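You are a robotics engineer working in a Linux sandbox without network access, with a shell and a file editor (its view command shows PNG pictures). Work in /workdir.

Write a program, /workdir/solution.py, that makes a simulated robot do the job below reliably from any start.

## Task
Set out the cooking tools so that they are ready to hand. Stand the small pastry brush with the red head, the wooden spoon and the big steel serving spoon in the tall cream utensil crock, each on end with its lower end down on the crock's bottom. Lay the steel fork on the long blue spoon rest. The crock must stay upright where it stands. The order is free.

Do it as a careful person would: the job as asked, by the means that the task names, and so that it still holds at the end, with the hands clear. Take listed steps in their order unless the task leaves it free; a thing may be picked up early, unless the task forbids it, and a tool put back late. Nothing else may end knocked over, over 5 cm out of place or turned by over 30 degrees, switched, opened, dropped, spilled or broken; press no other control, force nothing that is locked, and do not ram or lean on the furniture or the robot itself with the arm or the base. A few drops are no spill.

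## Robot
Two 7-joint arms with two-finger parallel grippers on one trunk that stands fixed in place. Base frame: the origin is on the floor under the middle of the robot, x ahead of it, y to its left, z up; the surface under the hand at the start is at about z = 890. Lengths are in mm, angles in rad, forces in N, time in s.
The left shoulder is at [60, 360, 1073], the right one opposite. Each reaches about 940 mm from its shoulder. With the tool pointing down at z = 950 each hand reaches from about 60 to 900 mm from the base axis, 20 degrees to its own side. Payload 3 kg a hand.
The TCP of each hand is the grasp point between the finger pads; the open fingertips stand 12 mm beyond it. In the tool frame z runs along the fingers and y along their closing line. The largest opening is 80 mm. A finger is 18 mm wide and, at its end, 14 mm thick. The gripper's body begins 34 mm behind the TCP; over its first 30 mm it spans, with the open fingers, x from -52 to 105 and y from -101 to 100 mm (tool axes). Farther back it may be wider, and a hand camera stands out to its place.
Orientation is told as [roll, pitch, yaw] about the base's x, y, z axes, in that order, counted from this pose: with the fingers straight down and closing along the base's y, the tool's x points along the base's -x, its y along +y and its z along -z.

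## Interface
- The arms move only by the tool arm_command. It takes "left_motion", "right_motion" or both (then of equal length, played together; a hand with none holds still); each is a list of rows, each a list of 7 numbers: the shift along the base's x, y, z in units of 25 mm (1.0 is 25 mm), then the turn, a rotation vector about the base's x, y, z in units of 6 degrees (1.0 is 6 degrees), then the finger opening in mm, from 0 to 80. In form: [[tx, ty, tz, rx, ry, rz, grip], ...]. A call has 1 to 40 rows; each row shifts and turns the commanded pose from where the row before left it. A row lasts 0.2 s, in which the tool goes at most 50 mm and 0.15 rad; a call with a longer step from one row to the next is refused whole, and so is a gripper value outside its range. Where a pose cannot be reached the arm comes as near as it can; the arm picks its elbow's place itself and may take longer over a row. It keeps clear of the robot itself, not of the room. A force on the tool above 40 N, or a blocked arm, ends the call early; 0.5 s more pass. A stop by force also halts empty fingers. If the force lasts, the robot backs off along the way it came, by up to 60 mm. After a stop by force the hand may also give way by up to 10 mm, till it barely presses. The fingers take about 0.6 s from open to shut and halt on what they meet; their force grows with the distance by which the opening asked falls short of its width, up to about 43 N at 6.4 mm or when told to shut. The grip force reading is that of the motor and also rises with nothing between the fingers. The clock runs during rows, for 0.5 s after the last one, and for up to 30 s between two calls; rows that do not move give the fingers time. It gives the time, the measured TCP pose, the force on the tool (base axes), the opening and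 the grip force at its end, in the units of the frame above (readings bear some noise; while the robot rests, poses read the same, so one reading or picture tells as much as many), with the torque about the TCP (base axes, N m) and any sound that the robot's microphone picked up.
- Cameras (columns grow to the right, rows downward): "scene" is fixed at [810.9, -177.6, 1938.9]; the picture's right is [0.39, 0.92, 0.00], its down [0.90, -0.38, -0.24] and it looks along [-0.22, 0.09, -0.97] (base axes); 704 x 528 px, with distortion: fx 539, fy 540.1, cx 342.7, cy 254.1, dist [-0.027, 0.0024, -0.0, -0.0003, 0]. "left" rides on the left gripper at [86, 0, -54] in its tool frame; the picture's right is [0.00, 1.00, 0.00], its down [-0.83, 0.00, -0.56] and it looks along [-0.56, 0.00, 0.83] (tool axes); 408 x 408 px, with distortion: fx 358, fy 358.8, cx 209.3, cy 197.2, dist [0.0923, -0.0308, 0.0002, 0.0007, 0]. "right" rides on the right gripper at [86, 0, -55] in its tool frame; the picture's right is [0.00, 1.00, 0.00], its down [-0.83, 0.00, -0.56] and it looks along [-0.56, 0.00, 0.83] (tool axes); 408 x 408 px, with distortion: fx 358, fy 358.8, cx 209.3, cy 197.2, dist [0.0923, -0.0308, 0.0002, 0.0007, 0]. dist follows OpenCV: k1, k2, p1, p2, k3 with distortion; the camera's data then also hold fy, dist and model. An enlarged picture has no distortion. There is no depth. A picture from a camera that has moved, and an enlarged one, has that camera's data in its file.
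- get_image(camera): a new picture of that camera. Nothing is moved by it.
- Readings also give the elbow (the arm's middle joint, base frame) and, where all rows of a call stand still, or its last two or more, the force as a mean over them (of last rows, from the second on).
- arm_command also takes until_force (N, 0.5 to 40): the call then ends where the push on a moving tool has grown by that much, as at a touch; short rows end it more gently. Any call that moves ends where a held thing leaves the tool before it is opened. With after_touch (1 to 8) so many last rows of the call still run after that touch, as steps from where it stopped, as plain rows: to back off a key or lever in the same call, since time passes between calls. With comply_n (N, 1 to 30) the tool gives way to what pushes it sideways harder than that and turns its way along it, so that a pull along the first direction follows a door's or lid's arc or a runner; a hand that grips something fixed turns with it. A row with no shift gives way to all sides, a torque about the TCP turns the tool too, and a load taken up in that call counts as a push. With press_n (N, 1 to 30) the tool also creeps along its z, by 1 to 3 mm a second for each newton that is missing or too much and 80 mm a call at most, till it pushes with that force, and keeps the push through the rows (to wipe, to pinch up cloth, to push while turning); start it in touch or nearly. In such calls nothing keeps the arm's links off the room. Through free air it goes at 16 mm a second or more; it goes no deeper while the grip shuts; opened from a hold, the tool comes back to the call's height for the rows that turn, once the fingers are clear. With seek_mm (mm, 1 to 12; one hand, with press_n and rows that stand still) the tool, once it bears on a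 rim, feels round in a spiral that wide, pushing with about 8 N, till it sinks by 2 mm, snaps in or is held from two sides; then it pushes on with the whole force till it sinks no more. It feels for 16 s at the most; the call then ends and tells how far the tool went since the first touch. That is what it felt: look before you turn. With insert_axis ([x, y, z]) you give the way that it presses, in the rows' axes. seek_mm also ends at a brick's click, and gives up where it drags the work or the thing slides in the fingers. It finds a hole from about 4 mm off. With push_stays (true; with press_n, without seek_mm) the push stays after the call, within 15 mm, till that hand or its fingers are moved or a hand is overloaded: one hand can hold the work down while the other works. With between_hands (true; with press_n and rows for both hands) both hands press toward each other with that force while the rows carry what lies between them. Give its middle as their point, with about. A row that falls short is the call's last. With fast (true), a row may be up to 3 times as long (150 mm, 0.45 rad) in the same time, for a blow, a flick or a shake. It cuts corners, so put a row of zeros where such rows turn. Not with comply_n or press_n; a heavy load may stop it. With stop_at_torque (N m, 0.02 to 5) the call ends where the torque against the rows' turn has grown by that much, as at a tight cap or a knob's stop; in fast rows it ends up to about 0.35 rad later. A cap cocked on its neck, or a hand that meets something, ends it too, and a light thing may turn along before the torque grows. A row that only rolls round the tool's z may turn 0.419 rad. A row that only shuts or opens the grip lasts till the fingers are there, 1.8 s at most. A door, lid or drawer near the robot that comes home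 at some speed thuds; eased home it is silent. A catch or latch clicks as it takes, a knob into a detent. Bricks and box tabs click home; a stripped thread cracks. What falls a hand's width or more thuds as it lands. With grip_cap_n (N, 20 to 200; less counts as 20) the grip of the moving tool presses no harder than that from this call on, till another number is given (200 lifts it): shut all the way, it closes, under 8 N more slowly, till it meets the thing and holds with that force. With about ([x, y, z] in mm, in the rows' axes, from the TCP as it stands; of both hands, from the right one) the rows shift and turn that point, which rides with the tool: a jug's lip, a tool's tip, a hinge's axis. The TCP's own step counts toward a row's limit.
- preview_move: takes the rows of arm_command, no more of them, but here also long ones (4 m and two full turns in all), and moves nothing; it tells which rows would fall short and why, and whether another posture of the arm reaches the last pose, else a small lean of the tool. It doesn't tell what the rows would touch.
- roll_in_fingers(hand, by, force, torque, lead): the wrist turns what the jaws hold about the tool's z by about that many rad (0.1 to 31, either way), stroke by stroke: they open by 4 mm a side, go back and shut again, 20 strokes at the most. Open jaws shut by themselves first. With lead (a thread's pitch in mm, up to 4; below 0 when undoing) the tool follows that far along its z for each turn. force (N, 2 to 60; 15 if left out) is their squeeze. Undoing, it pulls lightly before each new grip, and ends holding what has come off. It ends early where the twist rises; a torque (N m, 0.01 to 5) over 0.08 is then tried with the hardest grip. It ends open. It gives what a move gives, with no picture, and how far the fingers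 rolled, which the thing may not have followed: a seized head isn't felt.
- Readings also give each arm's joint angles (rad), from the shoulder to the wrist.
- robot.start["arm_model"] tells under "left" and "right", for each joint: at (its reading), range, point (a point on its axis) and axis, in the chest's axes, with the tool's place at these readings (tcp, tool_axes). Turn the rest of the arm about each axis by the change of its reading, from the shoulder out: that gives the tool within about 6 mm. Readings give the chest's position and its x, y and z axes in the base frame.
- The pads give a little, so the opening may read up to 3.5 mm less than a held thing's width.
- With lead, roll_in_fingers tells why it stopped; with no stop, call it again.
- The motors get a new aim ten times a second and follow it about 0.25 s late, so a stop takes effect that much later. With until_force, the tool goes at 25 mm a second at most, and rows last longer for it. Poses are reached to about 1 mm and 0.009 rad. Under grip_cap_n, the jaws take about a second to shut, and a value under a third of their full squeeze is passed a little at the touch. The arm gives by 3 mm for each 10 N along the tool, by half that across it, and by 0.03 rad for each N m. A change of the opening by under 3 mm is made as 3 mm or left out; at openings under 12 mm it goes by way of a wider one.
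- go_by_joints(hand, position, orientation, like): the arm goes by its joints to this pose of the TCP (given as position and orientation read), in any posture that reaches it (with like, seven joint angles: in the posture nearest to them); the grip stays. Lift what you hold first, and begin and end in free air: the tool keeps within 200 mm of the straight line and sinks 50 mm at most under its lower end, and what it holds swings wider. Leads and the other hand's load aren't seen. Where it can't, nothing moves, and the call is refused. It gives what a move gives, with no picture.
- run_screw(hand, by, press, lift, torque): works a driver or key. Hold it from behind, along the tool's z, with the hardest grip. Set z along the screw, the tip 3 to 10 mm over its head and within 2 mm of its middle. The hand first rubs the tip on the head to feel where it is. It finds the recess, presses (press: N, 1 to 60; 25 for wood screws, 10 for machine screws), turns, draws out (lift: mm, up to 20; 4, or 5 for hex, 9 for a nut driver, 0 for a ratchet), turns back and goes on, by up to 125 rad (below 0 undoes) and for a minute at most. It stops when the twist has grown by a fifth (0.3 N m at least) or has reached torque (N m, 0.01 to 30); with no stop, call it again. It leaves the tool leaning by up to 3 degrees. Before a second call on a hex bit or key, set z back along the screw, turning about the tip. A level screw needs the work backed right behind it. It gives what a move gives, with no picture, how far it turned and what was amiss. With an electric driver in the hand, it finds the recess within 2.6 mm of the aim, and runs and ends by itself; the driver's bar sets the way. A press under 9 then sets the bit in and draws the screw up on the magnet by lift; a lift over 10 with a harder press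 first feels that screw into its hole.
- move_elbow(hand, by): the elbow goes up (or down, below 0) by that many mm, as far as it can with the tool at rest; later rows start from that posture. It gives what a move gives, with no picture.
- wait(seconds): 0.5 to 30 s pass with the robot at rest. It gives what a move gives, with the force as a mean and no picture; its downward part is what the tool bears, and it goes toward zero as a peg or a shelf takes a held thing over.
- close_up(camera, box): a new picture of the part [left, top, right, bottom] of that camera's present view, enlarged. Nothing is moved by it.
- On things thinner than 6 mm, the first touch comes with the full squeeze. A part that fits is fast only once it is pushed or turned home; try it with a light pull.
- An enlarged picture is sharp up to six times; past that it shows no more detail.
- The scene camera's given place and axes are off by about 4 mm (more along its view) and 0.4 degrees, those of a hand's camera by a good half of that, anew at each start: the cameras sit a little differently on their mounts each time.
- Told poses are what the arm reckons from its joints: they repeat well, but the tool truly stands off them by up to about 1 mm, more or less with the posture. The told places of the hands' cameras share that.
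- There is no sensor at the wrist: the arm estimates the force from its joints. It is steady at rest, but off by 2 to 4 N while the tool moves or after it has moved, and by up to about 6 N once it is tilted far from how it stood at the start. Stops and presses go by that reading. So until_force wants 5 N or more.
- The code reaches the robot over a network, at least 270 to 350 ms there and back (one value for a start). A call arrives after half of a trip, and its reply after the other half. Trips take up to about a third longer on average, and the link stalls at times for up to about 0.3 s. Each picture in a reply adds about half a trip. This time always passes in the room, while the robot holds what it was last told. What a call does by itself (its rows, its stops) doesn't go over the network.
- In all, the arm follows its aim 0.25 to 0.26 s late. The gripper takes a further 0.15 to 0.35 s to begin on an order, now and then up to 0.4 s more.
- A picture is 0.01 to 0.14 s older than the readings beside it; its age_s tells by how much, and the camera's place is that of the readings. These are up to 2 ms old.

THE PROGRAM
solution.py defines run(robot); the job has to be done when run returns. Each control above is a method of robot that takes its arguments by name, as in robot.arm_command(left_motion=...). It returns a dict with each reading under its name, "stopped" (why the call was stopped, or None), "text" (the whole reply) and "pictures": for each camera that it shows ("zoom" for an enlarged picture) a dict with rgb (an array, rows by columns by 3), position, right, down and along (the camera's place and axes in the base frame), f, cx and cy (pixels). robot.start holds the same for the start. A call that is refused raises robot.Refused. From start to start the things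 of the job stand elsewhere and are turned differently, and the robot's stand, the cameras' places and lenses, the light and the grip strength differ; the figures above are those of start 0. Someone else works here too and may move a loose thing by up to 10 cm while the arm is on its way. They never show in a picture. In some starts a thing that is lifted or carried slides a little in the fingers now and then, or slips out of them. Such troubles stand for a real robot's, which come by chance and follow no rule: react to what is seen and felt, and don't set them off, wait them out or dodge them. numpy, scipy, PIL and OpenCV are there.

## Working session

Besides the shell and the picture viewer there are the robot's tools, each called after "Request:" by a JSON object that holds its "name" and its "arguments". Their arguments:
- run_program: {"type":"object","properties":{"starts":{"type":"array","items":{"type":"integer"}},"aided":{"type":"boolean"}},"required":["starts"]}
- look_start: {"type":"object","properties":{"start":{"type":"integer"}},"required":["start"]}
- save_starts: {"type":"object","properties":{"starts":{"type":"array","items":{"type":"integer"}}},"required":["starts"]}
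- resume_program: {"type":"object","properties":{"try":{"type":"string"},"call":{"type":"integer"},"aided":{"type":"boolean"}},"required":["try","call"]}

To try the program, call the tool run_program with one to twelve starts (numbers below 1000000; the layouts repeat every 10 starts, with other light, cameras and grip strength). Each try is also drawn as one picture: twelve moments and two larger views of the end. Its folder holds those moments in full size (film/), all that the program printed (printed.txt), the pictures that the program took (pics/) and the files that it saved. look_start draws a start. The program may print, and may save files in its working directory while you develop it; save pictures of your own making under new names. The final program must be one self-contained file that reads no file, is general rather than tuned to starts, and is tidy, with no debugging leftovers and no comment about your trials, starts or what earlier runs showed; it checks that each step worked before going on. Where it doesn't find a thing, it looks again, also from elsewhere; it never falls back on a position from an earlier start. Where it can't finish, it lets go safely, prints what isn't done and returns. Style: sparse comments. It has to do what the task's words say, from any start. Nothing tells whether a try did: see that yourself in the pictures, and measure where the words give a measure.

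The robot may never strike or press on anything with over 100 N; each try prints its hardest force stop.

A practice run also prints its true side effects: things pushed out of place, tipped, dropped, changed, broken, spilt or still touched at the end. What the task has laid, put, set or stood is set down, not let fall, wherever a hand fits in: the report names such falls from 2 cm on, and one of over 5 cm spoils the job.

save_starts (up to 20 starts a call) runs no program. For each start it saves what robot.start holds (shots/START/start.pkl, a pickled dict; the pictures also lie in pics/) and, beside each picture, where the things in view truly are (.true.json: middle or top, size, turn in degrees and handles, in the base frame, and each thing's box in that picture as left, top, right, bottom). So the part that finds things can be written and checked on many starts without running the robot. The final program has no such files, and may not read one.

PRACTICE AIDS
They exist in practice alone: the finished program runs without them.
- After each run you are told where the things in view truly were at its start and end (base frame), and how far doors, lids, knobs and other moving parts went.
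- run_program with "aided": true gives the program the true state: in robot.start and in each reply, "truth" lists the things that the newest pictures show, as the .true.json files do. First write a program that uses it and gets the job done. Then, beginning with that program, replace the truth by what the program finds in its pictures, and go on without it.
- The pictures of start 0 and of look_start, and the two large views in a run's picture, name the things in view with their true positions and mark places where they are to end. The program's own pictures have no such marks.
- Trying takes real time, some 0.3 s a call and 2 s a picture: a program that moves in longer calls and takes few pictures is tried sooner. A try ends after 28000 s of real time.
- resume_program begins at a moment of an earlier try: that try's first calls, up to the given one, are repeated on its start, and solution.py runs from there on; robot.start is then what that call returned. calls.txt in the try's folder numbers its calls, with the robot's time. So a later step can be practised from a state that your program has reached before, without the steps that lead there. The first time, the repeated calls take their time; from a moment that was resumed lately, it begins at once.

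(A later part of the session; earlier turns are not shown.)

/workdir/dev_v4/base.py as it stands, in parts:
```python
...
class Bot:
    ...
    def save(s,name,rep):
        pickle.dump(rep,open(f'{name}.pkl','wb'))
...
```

View /tmp/ends.png

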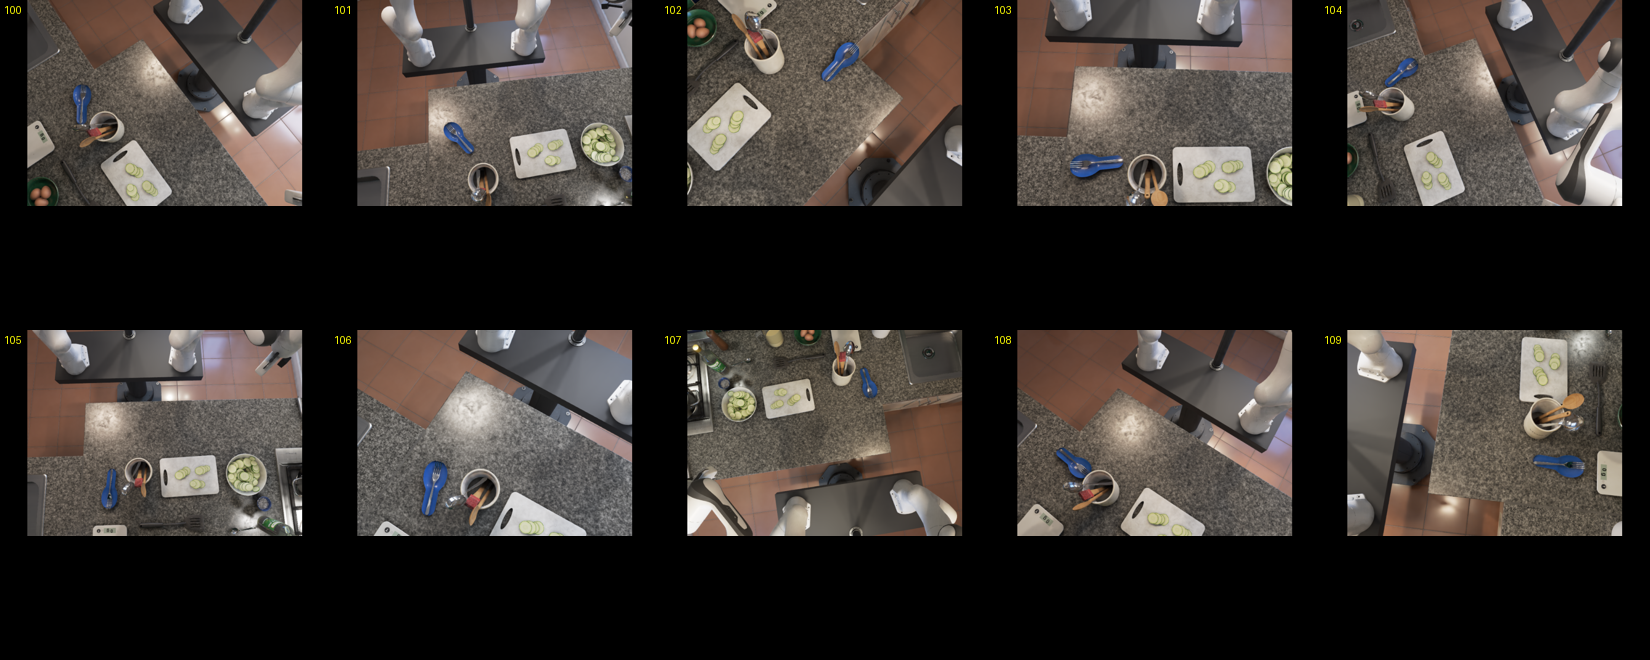

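Request:
{"name": "run_program", "arguments": {"starts": [110,111,112,113,114,115,116,117,118,119], "aided": false}}

```text
start 110: the program ran to its end; ended at 291 s after 137 calls; force stops 0; side effects: none; picture: runs/017_start110/film.png
truly, at the start (base frame, mm): pastry brush middle [568.0, 36.0, 896.0], turned -179.0 degrees; crock top [770.0, 40.0, 900.0], turned -90.0 degrees; wooden spoon middle [624.0, -176.0, 898.0], turned 93.0 degrees; serving spoon middle [499.0, 346.0, 901.0], turned 90.0 degrees; fork middle [465.0, -124.0, 901.0], turned -140.0 degrees; spoon rest middle [821.0, -148.0, 904.0], turned -123.0 degrees; utensil crock middle [770.0, 40.0, 970.0], turned -90.0 degrees; courgette slice middle [782.0, 262.0, 906.0], turned -90.0 degrees; courgette slice middle [775.0, 275.0, 902.0], turned -90.0 degrees; courgette slice middle [789.0, 250.0, 906.0], turned -90.0 degrees; courgette slice middle [795.0, 237.0, 906.0], turned -90.0 degrees; courgette slice middle [776.0, 344.0, 906.0], turned -90.0 degrees; courgette slice middle [772.0, 357.0, 905.0], turned -90.0 degrees
truly, at the end (base frame, mm): pastry brush middle [777.0, 40.0, 989.0], turned -1.0 degrees; wooden spoon middle [797.0, 66.0, 1023.0], turned -2.0 degrees; serving spoon middle [791.0, 12.0, 1017.0], turned -10.0 degrees; fork middle [817.0, -150.0, 911.0], turned -122.0 degrees; spoon rest middle [821.0, -148.0, 904.0], turned -123.0 degrees
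truly, parts that move: kitchen scale tare button slides from 0 (shut) to 2 (open) mm: -0 at the start, -0 to -0 on the way, -0 at the end
fork - it has been moved

start 111: the program ran to its end; ended at 259 s after 127 calls; force stops 0; side effects: none; picture: runs/017_start111/film.png
truly, at the start (base frame, mm): pastry brush middle [420.0, 253.0, 896.0], turned 102.0 degrees; crock top [884.0, -9.0, 900.0], turned -116.0 degrees; wooden spoon middle [487.0, 25.0, 898.0], turned -179.0 degrees; serving spoon middle [576.0, 225.0, 901.0], turned -82.0 degrees; fork middle [474.0, -183.0, 901.0], turned -135.0 degrees; spoon rest middle [677.0, -114.0, 904.0], turned -142.0 degrees; courgette slice middle [769.0, 371.0, 905.0], turned -90.0 degrees; courgette slice middle [772.0, 357.0, 905.0], turned -90.0 degrees; courgette slice middle [765.0, 385.0, 902.0], turned -90.0 degrees; courgette slice middle [776.0, 344.0, 906.0], turned -90.0 degrees; courgette slice middle [775.0, 275.0, 902.0], turned -90.0 degrees; courgette slice middle [782.0, 262.0, 906.0], turned -90.0 degrees; utensil crock middle [884.0, -9.0, 970.0], turned -116.0 degrees; courgette slice middle [789.0, 250.0, 906.0], turned -90.0 degrees; plastic board middle [800.0, 290.0, 895.0], turned -88.0 degrees; courgette slice middle [795.0, 237.0, 906.0], turned -90.0 degrees
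truly, at the end (base frame, mm): pastry brush middle [891.0, -11.0, 989.0], turned -17.0 degrees; wooden spoon middle [917.0, 9.0, 1022.0], turned -16.0 degrees; serving spoon middle [896.0, -42.0, 1015.0], turned -24.0 degrees; fork middle [677.0, -110.0, 911.0], turned -143.0 degrees; spoon rest middle [677.0, -114.0, 904.0], turned -142.0 degrees
truly, parts that move: kitchen scale tare button slides from 0 (shut) to 2 (open) mm: -0 at the start, -0 to -0 on the way, -0 at the end

start 112: the program ran to its end; ended at 251 s after 126 calls; force stops 0; side effects: none; picture: runs/017_start112/film.png
truly, at the start (base frame, mm): pastry brush middle [572.0, 224.0, 896.0], turned -97.0 degrees; crock top [878.0, -9.0, 900.0], turned 97.0 degrees; wooden spoon middle [550.0, -50.0, 898.0], turned 0.0 degrees; serving spoon middle [436.0, 125.0, 901.0], turned 89.0 degrees; fork middle [429.0, -209.0, 901.0], turned -120.0 degrees; spoon rest middle [664.0, -200.0, 904.0], turned -88.0 degrees; courgette slice middle [775.0, 275.0, 902.0], turned -90.0 degrees; courgette slice middle [782.0, 263.0, 906.0], turned -90.0 degrees; courgette slice middle [789.0, 250.0, 906.0], turned -90.0 degrees; courgette slice middle [795.0, 237.0, 906.0], turned -90.0 degrees; courgette slice middle [776.0, 344.0, 906.0], turned -90.0 degrees; courgette slice middle [772.0, 358.0, 905.0], turned -90.0 degrees; courgette slice middle [768.0, 371.0, 905.0], turned -90.0 degrees; courgette slice middle [765.0, 385.0, 902.0], turned -90.0 degrees; plastic board middle [800.0, 290.0, 895.0], turned -88.0 degrees; courgette slice middle [841.0, 307.0, 906.0], turned -89.0 degrees
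truly, at the end (base frame, mm): pastry brush middle [885.0, -10.0, 989.0], turned -13.0 degrees; crock top [878.0, -9.0, 900.0], turned 97.0 degrees; wooden spoon middle [908.0, 10.0, 1022.0], turned -10.0 degrees; serving spoon middle [893.0, -35.0, 1022.0], turned 0.0 degrees; fork middle [672.0, -204.0, 911.0], turned -90.0 degrees; spoon rest middle [668.0, -200.0, 904.0], turned -88.0 degrees
truly, parts that move: kitchen scale tare button slides from 0 (shut) to 2 (open) mm: -0 at the start, -0 to -0 on the way, -0 at the end

start 113: the program ran to its end; ended at 264 s after 126 calls; force stops 0; side effects: none; picture: runs/017_start113/film.png
truly, at the start (base frame, mm): pastry brush middle [572.0, 33.0, 896.0], turned -7.0 degrees; crock top [807.0, 45.0, 900.0], turned -81.0 degrees; wooden spoon middle [550.0, -50.0, 898.0], turned 0.0 degrees; serving spoon middle [521.0, 291.0, 901.0], turned 46.0 degrees; fork middle [604.0, -224.0, 901.0], turned 161.0 degrees; spoon rest middle [777.0, -146.0, 904.0], turned -81.0 degrees; courgette slice middle [782.0, 262.0, 906.0], turned -90.0 degrees; courgette slice middle [775.0, 275.0, 902.0], turned -90.0 degrees; courgette slice middle [789.0, 250.0, 906.0], turned -90.0 degrees; courgette slice middle [795.0, 237.0, 906.0], turned -90.0 degrees; courgette slice middle [776.0, 344.0, 906.0], turned -90.0 degrees; courgette slice middle [772.0, 357.0, 905.0], turned -90.0 degrees; utensil crock middle [807.0, 45.0, 970.0], turned -81.0 degrees; courgette slice middle [769.0, 371.0, 905.0], turned -90.0 degrees; plastic board middle [800.0, 290.0, 895.0], turned -88.0 degrees; courgette slice middle [765.0, 385.0, 902.0], turned -90.0 degrees
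truly, at the end (base frame, mm): pastry brush middle [825.0, 45.0, 993.0], turned 180.0 degrees; wooden spoon middle [828.0, 65.0, 1020.0], turned 16.0 degrees; serving spoon middle [827.0, 28.0, 1019.0], turned -4.0 degrees; fork middle [782.0, -145.0, 911.0], turned -81.0 degrees; spoon rest middle [781.0, -145.0, 904.0], turned -81.0 degrees
truly, parts that move: kitchen scale tare button slides from 0 (shut) to 2 (open) mm: -0 at the start, -0 to -0 on the way, -0 at the end

start 114: the program ran to its end; ended at 259 s after 126 calls; force stops 0; side effects: none; picture: runs/017_start114/film.png
truly, at the start (base frame, mm): pastry brush middle [414.0, 158.0, 896.0], turned -139.0 degrees; crock top [808.0, 18.0, 900.0], turned 30.0 degrees; wooden spoon middle [567.0, -42.0, 898.0], turned 178.0 degrees; serving spoon middle [384.0, 393.0, 901.0], turned 109.0 degrees; fork middle [510.0, -184.0, 901.0], turned 177.0 degrees; spoon rest middle [758.0, -165.0, 904.0], turned -159.0 degrees; courgette slice middle [732.0, 313.0, 906.0], turned -90.0 degrees; courgette slice middle [725.0, 325.0, 902.0], turned -90.0 degrees; courgette slice middle [739.0, 300.0, 906.0], turned -90.0 degrees; courgette slice middle [745.0, 287.0, 906.0], turned -90.0 degrees; courgette slice middle [726.0, 394.0, 906.0], turned -90.0 degrees; courgette slice middle [722.0, 408.0, 905.0], turned -90.0 degrees; plastic board middle [750.0, 340.0, 895.0], turned -88.0 degrees; courgette slice middle [718.0, 421.0, 905.0], turned -90.0 degrees; courgette slice middle [715.0, 435.0, 902.0], turned -90.0 degrees; courgette slice middle [791.0, 357.0, 906.0], turned -89.0 degrees
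truly, at the end (base frame, mm): pastry brush middle [815.0, 17.0, 989.0], turned 0.0 degrees; wooden spoon middle [835.0, 45.0, 1023.0], turned -2.0 degrees; serving spoon middle [829.0, -12.0, 1016.0], turned -7.0 degrees; fork middle [760.0, -162.0, 911.0], turned -160.0 degrees; spoon rest middle [758.0, -165.0, 904.0], turned -159.0 degrees; courgette slice middle [672.0, 671.0, 932.0], turned 167.0 degrees
truly, parts that move: kitchen scale tare button slides from 0 (shut) to 2 (open) mm: -0 at the start, -0 to -0 on the way, -0 at the end

start 115: the program ran to its end; ended at 331 s after 165 calls; force stops 0; side effects: none; picture: runs/017_start115/film.png
truly, at the start (base frame, mm): pastry brush middle [477.0, 249.0, 896.0], turned -164.0 degrees; wooden spoon middle [550.0, 0.0, 898.0], turned 0.0 degrees; serving spoon middle [546.0, 437.0, 901.0], turned 122.0 degrees; fork middle [435.0, -134.0, 901.0], turned -115.0 degrees; spoon rest middle [850.0, -71.0, 904.0], turned -4.0 degrees; courgette slice middle [772.0, 407.0, 905.0], turned -90.0 degrees; courgette slice middle [776.0, 394.0, 906.0], turned -90.0 degrees; courgette slice middle [769.0, 421.0, 905.0], turned -90.0 degrees; courgette slice middle [775.0, 325.0, 902.0], turned -90.0 degrees; courgette slice middle [765.0, 435.0, 902.0], turned -90.0 degrees; courgette slice middle [782.0, 312.0, 906.0], turned -90.0 degrees; courgette slice middle [789.0, 300.0, 906.0], turned -90.0 degrees; courgette slice middle [796.0, 287.0, 906.0], turned -90.0 degrees; plastic board middle [800.0, 340.0, 895.0], turned -88.0 degrees; courgette slice middle [758.0, 568.0, 920.0], turned -38.0 degrees; courgette slice middle [771.0, 562.0, 926.0], turned -33.0 degrees
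truly, at the end (base frame, mm): pastry brush middle [787.0, 96.0, 994.0], turned 7.0 degrees; wooden spoon middle [788.0, 108.0, 1026.0], turned -6.0 degrees; serving spoon middle [795.0, 77.0, 1008.0], turned -19.0 degrees; fork middle [852.0, -72.0, 911.0], turned -2.0 degrees; spoon rest middle [850.0, -71.0, 904.0], turned -4.0 degrees
truly, parts that move: kitchen scale tare button slides from 0 (shut) to 2 (open) mm: -0 at the start, -0 to -0 on the way, -0 at the end; crockery cupboard door turns from 0 (shut) to 100 (open) degrees: 0 at the start, 0 to 0 on the way, 0 at the end; top drawer unit drawer slides from 0 (shut) to 475 (open) mm: 0 at the start, 0 to 0 on the way, 0 at the end
wooden spoon - it slipped out of the fingers
serving spoon - it slipped out of the fingers

start 116: the program ran to its end; ended at 262 s after 135 calls; force stops 0; side effects: none; picture: runs/017_start116/film.png
truly, at the start (base frame, mm): pastry brush middle [501.0, 78.0, 896.0], turned 18.0 degrees; crock top [720.0, -10.0, 900.0], turned -90.0 degrees; wooden spoon middle [500.0, -100.0, 898.0], turned 0.0 degrees; serving spoon middle [493.0, 248.0, 901.0], turned -25.0 degrees; fork middle [524.0, -259.0, 901.0], turned 164.0 degrees; spoon rest middle [800.0, -170.0, 904.0], turned -159.0 degrees; courgette slice middle [732.0, 212.0, 906.0], turned -90.0 degrees; courgette slice middle [725.0, 225.0, 902.0], turned -90.0 degrees; courgette slice middle [739.0, 200.0, 906.0], turned -90.0 degrees; courgette slice middle [726.0, 294.0, 906.0], turned -90.0 degrees; courgette slice middle [722.0, 307.0, 905.0], turned -90.0 degrees; courgette slice middle [745.0, 187.0, 906.0], turned -90.0 degrees; courgette slice middle [719.0, 321.0, 905.0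], turned -90.0 degrees; courgette slice middle [715.0, 335.0, 902.0], turned -90.0 degrees; plastic board middle [750.0, 240.0, 895.0], turned -88.0 degrees; courgette slice middle [791.0, 257.0, 906.0], turned -89.0 degrees
truly, at the end (base frame, mm): pastry brush middle [739.0, -8.0, 994.0], turned -180.0 degrees; wooden spoon middle [745.0, 14.0, 1022.0], turned 4.0 degrees; serving spoon middle [752.0, -29.0, 1013.0], turned 6.0 degrees; fork middle [802.0, -168.0, 911.0], turned -161.0 degrees; spoon rest middle [800.0, -170.0, 904.0], turned -159.0 degrees; whisk middle [470.0, 900.0, 917.0], turned 0.0 degrees; courgette slice middle [672.0, 571.0, 932.0], turned 167.0 degrees
truly, parts that move: kitchen scale tare button slides from 0 (shut) to 2 (open) mm: -0 at the start, -0 to -0 on the way, -0 at the end

start 117: the program ran to its end; ended at 334 s after 170 calls; force stops 0; side effects: none; picture: runs/017_start117/film.png
truly, at the start (base frame, mm): pastry brush middle [383.0, 73.0, 896.0], turned 108.0 degrees; crock top [837.0, -53.0, 900.0], turned 179.0 degrees; wooden spoon middle [569.0, -82.0, 898.0], turned 90.0 degrees; serving spoon middle [390.0, 355.0, 901.0], turned 69.0 degrees; fork middle [426.0, -194.0, 901.0], turned 26.0 degrees; spoon rest middle [769.0, -203.0, 904.0], turned -173.0 degrees; courgette slice middle [732.0, 263.0, 906.0], turned -90.0 degrees; courgette slice middle [739.0, 250.0, 906.0], turned -90.0 degrees; courgette slice middle [745.0, 237.0, 906.0], turned -90.0 degrees; courgette slice middle [725.0, 275.0, 902.0], turned -90.0 degrees; plastic board middle [750.0, 290.0, 895.0], turned -88.0 degrees; courgette slice middle [726.0, 344.0, 906.0], turned -90.0 degrees; courgette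 slice middle [722.0, 358.0, 905.0], turned -90.0 degrees; courgette slice middle [718.0, 371.0, 905.0], turned -90.0 degrees; courgette slice middle [791.0, 307.0, 906.0], turned -89.0 degrees; courgette slice middle [715.0, 385.0, 902.0], turned -90.0 degrees
truly, at the end (base frame, mm): pastry brush middle [844.0, -54.0, 989.0], turned -2.0 degrees; wooden spoon middle [863.0, -30.0, 1020.0], turned 1.0 degrees; serving spoon middle [857.0, -85.0, 1015.0], turned -10.0 degrees; fork middle [769.0, -201.0, 911.0], turned -174.0 degrees; spoon rest middle [769.0, -203.0, 904.0], turned -173.0 degrees; courgette slice middle [672.0, 621.0, 932.0], turned 167.0 degrees
truly, parts that move: kitchen scale tare button slides from 0 (shut) to 2 (open) mm: -0 at the start, -0 to -0 on the way, -0 at the end
pastry brush - it slipped out of the fingers
pastry brush - it has been moved

start 118: the program ran to its end; ended at 385 s after 200 calls; force stops 0; side effects: none; picture: runs/017_start118/film.png
truly, at the start (base frame, mm): pastry brush middle [501.0, 84.0, 896.0], turned -103.0 degrees; crock top [825.0, -43.0, 900.0], turned 123.0 degrees; wooden spoon middle [550.0, -100.0, 898.0], turned 0.0 degrees; serving spoon middle [501.0, 282.0, 901.0], turned 16.0 degrees; fork middle [501.0, -274.0, 901.0], turned 20.0 degrees; spoon rest middle [813.0, -244.0, 904.0], turned 87.0 degrees; courgette slice middle [782.0, 213.0, 906.0], turned -90.0 degrees; courgette slice middle [775.0, 225.0, 902.0], turned -90.0 degrees; courgette slice middle [789.0, 200.0, 906.0], turned -90.0 degrees; courgette slice middle [795.0, 187.0, 906.0], turned -90.0 degrees; courgette slice middle [776.0, 294.0, 906.0], turned -90.0 degrees; courgette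 slice middle [772.0, 308.0, 905.0], turned -90.0 degrees; plastic board middle [800.0, 240.0, 895.0], turned -88.0 degrees; courgette slice middle [768.0, 321.0, 905.0], turned -90.0 degrees; utensil crock middle [825.0, -43.0, 970.0], turned 123.0 degrees; courgette slice middle [765.0, 335.0, 902.0], turned -90.0 degrees
truly, at the end (base frame, mm): pastry brush middle [853.0, -43.0, 998.0], turned -2.0 degrees; wooden spoon middle [851.0, -16.0, 1023.0], turned -1.0 degrees; serving spoon middle [850.0, -59.0, 1008.0], turned -22.0 degrees; fork middle [815.0, -241.0, 911.0], turned 87.0 degrees; spoon rest middle [813.0, -244.0, 904.0], turned 87.0 degrees; whisk middle [520.0, 900.0, 917.0], turned 0.0 degrees
truly, parts that move: kitchen scale tare button slides from 0 (shut) to 2 (open) mm: -0 at the start, -0 to -0 on the way, -0 at the end
pastry brush - it slipped out of the fingers
wooden spoon - it has been moved
serving spoon - it slipped out of the fingers

start 119: the program ran to its end; ended at 301 s after 157 calls; force stops 0; side effects: none; picture: runs/017_start119/film.png
truly, at the start (base frame, mm): pastry brush middle [633.0, 155.0, 896.0], turned -77.0 degrees; wooden spoon middle [610.0, -106.0, 898.0], turned -5.0 degrees; serving spoon middle [480.0, 219.0, 901.0], turned -121.0 degrees; fork middle [544.0, -185.0, 901.0], turned 172.0 degrees; spoon rest middle [877.0, -58.0, 904.0], turned -5.0 degrees; courgette slice middle [782.0, 312.0, 906.0], turned -90.0 degrees; utensil crock middle [790.0, 95.0, 970.0], turned -14.0 degrees; courgette slice middle [789.0, 300.0, 906.0], turned -90.0 degrees; courgette slice middle [775.0, 325.0, 902.0], turned -90.0 degrees; courgette slice middle [796.0, 287.0,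 906.0], turned -90.0 degrees; courgette slice middle [776.0, 394.0, 906.0], turned -90.0 degrees; plastic board middle [800.0, 340.0, 895.0], turned -88.0 degrees; courgette slice middle [772.0, 407.0, 905.0], turned -90.0 degrees; courgette slice middle [769.0, 421.0, 905.0], turned -90.0 degrees; courgette slice middle [765.0, 435.0, 902.0], turned -90.0 degrees; courgette slice middle [841.0, 357.0, 906.0], turned -89.0 degrees
truly, at the end (base frame, mm): pastry brush middle [809.0, 95.0, 993.0], turned -179.0 degrees; wooden spoon middle [811.0, 116.0, 1019.0], turned 19.0 degrees; serving spoon middle [815.0, 68.0, 1013.0], turned -7.0 degrees; fork middle [877.0, -60.0, 913.0], turned 6.0 degrees; spoon rest middle [877.0, -58.0, 904.0], turned -5.0 degrees
truly, parts that move: kitchen scale tare button slides from 0 (shut) to 2 (open) mm: -0 at the start, -0 to -0 on the way, -0 at the end
fork - it has been moved
```

```bash
cd /workdir && cp solution.py final_v2.py && md5sum final_v2.py runs/017_start11*/solution.py | cut -c1-32 | sort | uniq -c
for s in 115 116 118; do tail -1 runs/017_start$s/calls.txt; done
python3 - <<'EOF'
from PIL import Image, ImageDraw
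import glob
dirs=sorted(glob.glob('/workdir/runs/017_start*'))
sheet=Image.new('RGB',(4*440,3*330))
for i,d in enumerate(dirs):
    im=Image.open(sorted(glob.glob(d+'/film/*.png'))[-1]).convert('RGB').crop((53,0,587,400)).resize((440,330))
    at=((i%4)*440,(i//4)*330)
    sheet.paste(im,at); ImageDraw.Draw(sheet).text((at[0]+4,at[1]+4),d[-3:],fill='yellow')
sheet.save('/tmp/ends.png')
EOF
cat > solution.py <<'EOF'
def run(robot):
    seen = {t['name']: t for t in robot.get_image(camera='scene')['truth']}
    for name in ('pastry brush', 'wooden spoon', 'serving spoon', 'fork', 'utensil crock', 'crock'):
        if name in seen:
            print(name, 'lowest/highest z', seen[name].get('foot_top_z'), 'tilt', seen[name].get('tilt'))
EOF
```

```text
     11 874e9404719bea882ac0ff99308743a2
164 331.1 s close_up
135 261.7 s close_up
198 385.1 s close_up
```

View /tmp/ends.png

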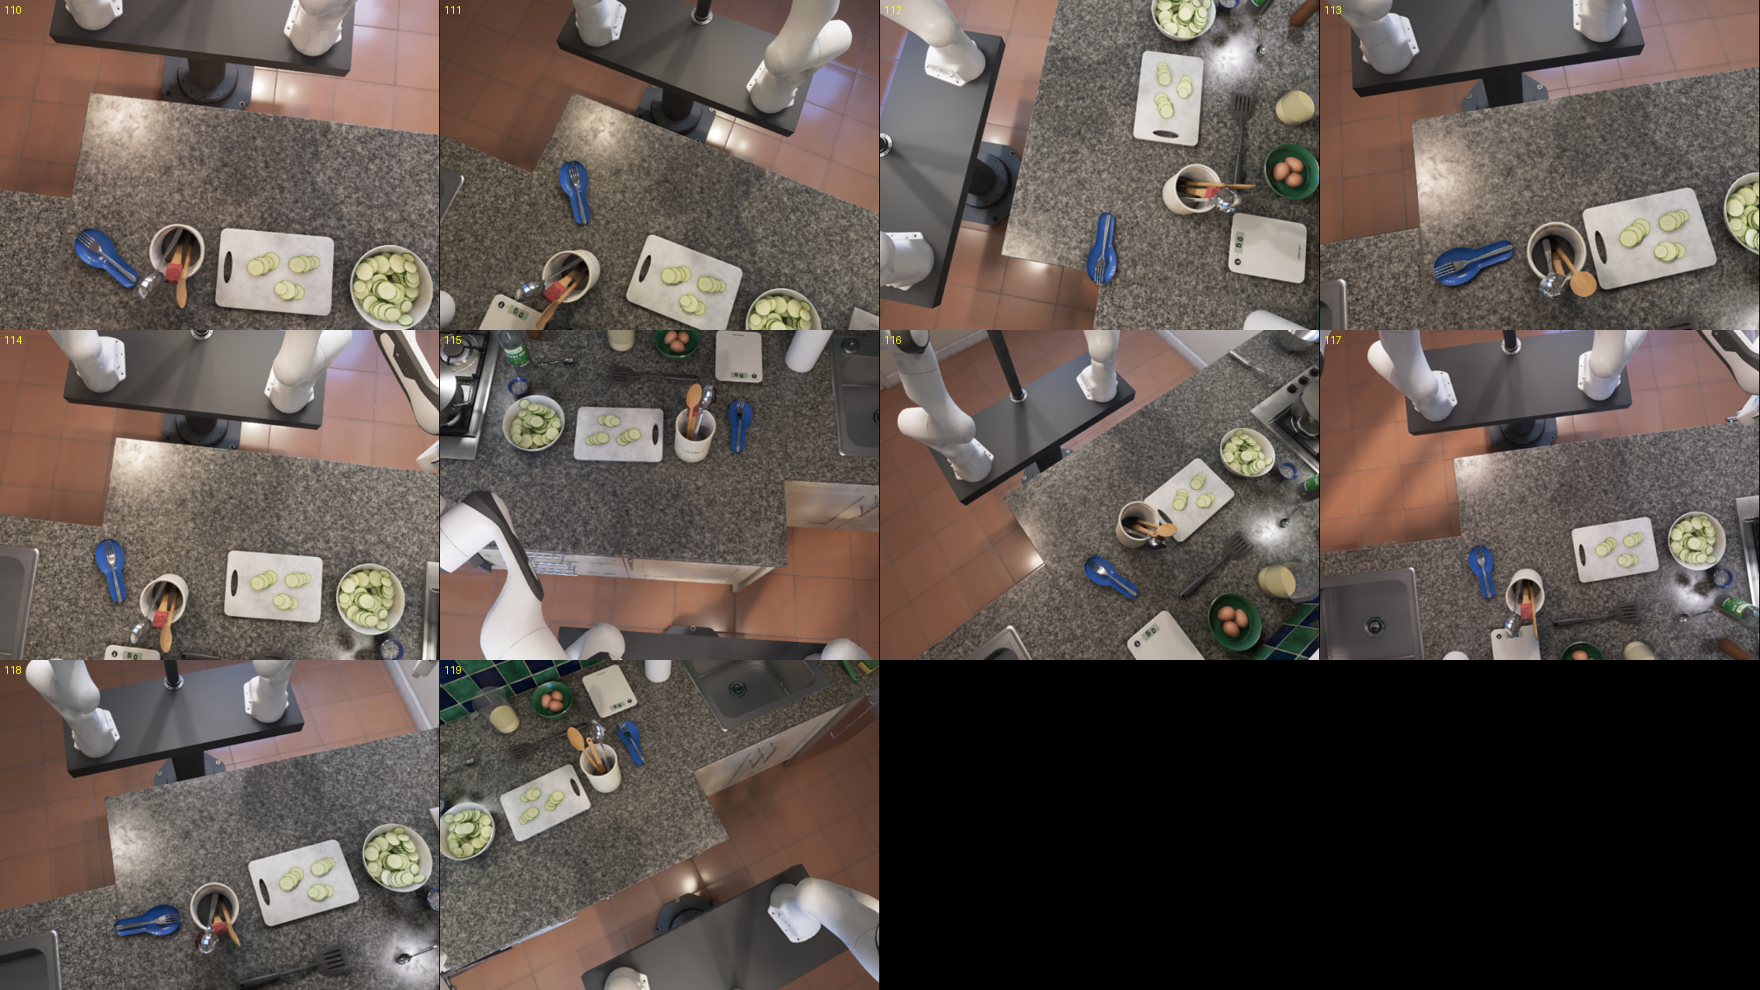

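Request:
{"name": "resume_program", "arguments": {"try": "runs/017_start118", "call": 198, "aided": true}}

```text
start 118: the program ran to its end; ended at 383 s after 1 calls; force stops 0; side effects: none; picture: runs/018_start118/film.png
truly, at the start (base frame, mm): pastry brush middle [501.0, 84.0, 896.0], turned -103.0 degrees; crock top [825.0, -43.0, 900.0], turned 123.0 degrees; wooden spoon middle [550.0, -100.0, 898.0], turned 0.0 degrees; serving spoon middle [501.0, 282.0, 901.0], turned 16.0 degrees; fork middle [501.0, -274.0, 901.0], turned 20.0 degrees; spoon rest middle [813.0, -244.0, 904.0], turned 87.0 degrees; courgette slice middle [782.0, 213.0, 906.0], turned -90.0 degrees; courgette slice middle [775.0, 225.0, 902.0], turned -90.0 degrees; courgette slice middle [789.0, 200.0, 906.0], turned -90.0 degrees; courgette slice middle [795.0, 187.0, 906.0], turned -90.0 degrees; courgette slice middle [776.0, 294.0, 906.0], turned -90.0 degrees; courgette slice middle [772.0, 308.0, 905.0], turned -90.0 degrees; plastic board middle [800.0, 240.0, 895.0], turned -88.0 degrees; courgette slice middle [768.0, 321.0, 905.0], turned -90.0 degrees; utensil crock middle [825.0, -43.0, 970.0], turned 123.0 degrees; courgette slice middle [765.0, 335.0, 902.0], turned -90.0 degrees
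truly, at the end (base frame, mm): pastry brush middle [853.0, -42.0, 998.0], turned -1.0 degrees; crock top [825.0, -43.0, 900.0], turned 123.0 degrees; wooden spoon middle [850.0, -17.0, 1022.0], turned 1.0 degrees; serving spoon middle [848.0, -63.0, 1009.0], turned -25.0 degrees; fork middle [815.0, -241.0, 911.0], turned 87.0 degrees; spoon rest middle [813.0, -244.0, 904.0], turned 87.0 degrees; whisk middle [520.0, 900.0, 917.0], turned 0.0 degrees
pastry brush lowest/highest z [900.0, 1097.0] tilt 70
wooden spoon lowest/highest z [889.0, 1155.0] tilt 89
serving spoon lowest/highest z [897.0, 1121.0] tilt 50
fork lowest/highest z [897.0, 926.0] tilt 9
crock lowest/highest z None tilt None
```

Request:
{"name": "resume_program", "arguments": {"try": "runs/017_start115", "call": 164, "aided": true}}

```text
start 115: the program ran to its end; ended at 334 s after 1 calls; force stops 0; side effects: none; picture: runs/019_start115/film.png
truly, at the start (base frame, mm): pastry brush middle [477.0, 249.0, 896.0], turned -164.0 degrees; wooden spoon middle [550.0, 0.0, 898.0], turned 0.0 degrees; serving spoon middle [546.0, 437.0, 901.0], turned 122.0 degrees; fork middle [435.0, -134.0, 901.0], turned -115.0 degrees; spoon rest middle [850.0, -71.0, 904.0], turned -4.0 degrees; courgette slice middle [772.0, 407.0, 905.0], turned -90.0 degrees; courgette slice middle [776.0, 394.0, 906.0], turned -90.0 degrees; courgette slice middle [769.0, 421.0, 905.0], turned -90.0 degrees; courgette slice middle [775.0, 325.0, 902.0], turned -90.0 degrees; courgette slice middle [765.0, 435.0, 902.0], turned -90.0 degrees; courgette slice middle [782.0, 312.0, 906.0], turned -90.0 degrees; courgette slice middle [789.0, 300.0, 906.0], turned -90.0 degrees; courgette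 slice middle [796.0, 287.0, 906.0], turned -90.0 degrees; plastic board middle [800.0, 340.0, 895.0], turned -88.0 degrees; courgette slice middle [758.0, 568.0, 920.0], turned -38.0 degrees; courgette slice middle [771.0, 562.0, 926.0], turned -33.0 degrees
truly, at the end (base frame, mm): pastry brush middle [787.0, 96.0, 994.0], turned 7.0 degrees; wooden spoon middle [789.0, 105.0, 1026.0], turned -7.0 degrees; serving spoon middle [796.0, 78.0, 1008.0], turned -17.0 degrees; fork middle [852.0, -72.0, 911.0], turned -2.0 degrees; spoon rest middle [850.0, -71.0, 904.0], turned -4.0 degrees
truly, parts that move: kitchen scale tare button slides from 0 (shut) to 2 (open) mm: -0 at the start, -0 to -0 on the way, -0 at the end; crockery cupboard door turns from 0 (shut) to 100 (open) degrees: 0 at the start, 0 to 0 on the way, 0 at the end; top drawer unit drawer slides from 0 (shut) to 475 (open) mm: 0 at the start, 0 to 0 on the way, 0 at the end
pastry brush lowest/highest z [899.0, 1089.0] tilt 63
wooden spoon lowest/highest z [895.0, 1157.0] tilt 64
serving spoon lowest/highest z [898.0, 1118.0] tilt 50
fork lowest/highest z [896.0, 927.0] tilt 9
```

Request:
{"name": "resume_program", "arguments": {"try": "runs/017_start116", "call": 135, "aided": true}}

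```text
start 116: the program ran to its end; ended at 262 s after 1 calls; force stops 0; side effects: none; picture: runs/020_start116/film.png
truly, at the start (base frame, mm): pastry brush middle [501.0, 78.0, 896.0], turned 18.0 degrees; crock top [720.0, -10.0, 900.0], turned -90.0 degrees; wooden spoon middle [500.0, -100.0, 898.0], turned 0.0 degrees; serving spoon middle [493.0, 248.0, 901.0], turned -25.0 degrees; fork middle [524.0, -259.0, 901.0], turned 164.0 degrees; spoon rest middle [800.0, -170.0, 904.0], turned -159.0 degrees; courgette slice middle [732.0, 212.0, 906.0], turned -90.0 degrees; courgette slice middle [725.0, 225.0, 902.0], turned -90.0 degrees; courgette slice middle [739.0, 200.0, 906.0], turned -90.0 degrees; courgette slice middle [726.0, 294.0, 906.0], turned -90.0 degrees; courgette slice middle [722.0, 307.0, 905.0], turned -90.0 degrees; courgette slice middle [745.0, 187.0, 906.0], turned -90.0 degrees; courgette slice middle [719.0, 321.0, 905.0], turned -90.0 degrees; courgette slice middle [715.0, 335.0, 902.0], turned -90.0 degrees; plastic board middle [750.0, 240.0, 895.0], turned -88.0 degrees; courgette slice middle [791.0, 257.0, 906.0], turned -89.0 degrees
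truly, at the end (base frame, mm): pastry brush middle [739.0, -8.0, 994.0], turned -180.0 degrees; wooden spoon middle [745.0, 14.0, 1022.0], turned 4.0 degrees; serving spoon middle [752.0, -29.0, 1013.0], turned 6.0 degrees; fork middle [802.0, -168.0, 911.0], turned -161.0 degrees; spoon rest middle [800.0, -170.0, 904.0], turned -159.0 degrees; whisk middle [470.0, 900.0, 917.0], turned 0.0 degrees; courgette slice middle [672.0, 571.0, 932.0], turned 167.0 degrees
truly, parts that move: kitchen scale tare button slides from 0 (shut) to 2 (open) mm: -0 at the start, -0 to -0 on the way, -0 at the end
pastry brush lowest/highest z [900.0, 1088.0] tilt 62
wooden spoon lowest/highest z [898.0, 1147.0] tilt 59
serving spoon lowest/highest z [897.0, 1128.0] tilt 53
fork lowest/highest z [897.0, 925.0] tilt 9
```

```bash
cd /workdir && cp final_v2.py solution.py && cmp solution.py runs/017_start119/solution.py && echo "identical to the tested version" && python3 -m py_compile solution.py && echo "debug/file-access hits: $(grep -cE 'LOG|truth|open\(|pickle|aided' solution.py)" && grep -n '#' solution.py && tail -5 solution.py && for d in runs/015_start* runs/017_start*; do echo "$(basename $d): $(tr '\n' ';' < $d/printed.txt)"; done
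```

```text
identical to the tested version
debug/file-access hits: 0
16:# Outlines: distance from the handle's end, half width, height of the edge when lying (mm).
33:# Other ways to lie after a fall: the roll in degrees, and how far that lifts the two ends.
453:# The hand as spheres (x, y, z, radius) in the tool frame.
600:# Where each thing is gripped: (distance from the handle's end, the end that the camera faces, cost).
856:    # Moving
882:    # Looking
1037:    # Working

def run(robot):
    left = Job(robot).work()
    if left:
        print('Not done:', ', '.join(left))
015_start100: 
015_start101: pastry brush - it has been moved;wooden spoon - it slipped out of the fingers;serving spoon - it slipped out of the fingers;
015_start102: 
015_start103: 
015_start104: pastry brush - the left arm was stopped on its way;
015_start105: pastry brush - it has been moved;
015_start106: pastry brush - it has been moved;
015_start107: fork - it has been moved;
015_start108: 
015_start109: 
017_start110: fork - it has been moved;
017_start111: 
017_start112: 
017_start113: 
017_start114: 
017_start115: wooden spoon - it slipped out of the fingers;serving spoon - it slipped out of the fingers;
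017_start116: 
017_start117: pastry brush - it slipped out of the fingers;pastry brush - it has been moved;
017_start118: pastry brush - it slipped out of the fingers;wooden spoon - it has been moved;serving spoon - it slipped out of the fingers;
017_start119: fork - it has been moved;
```

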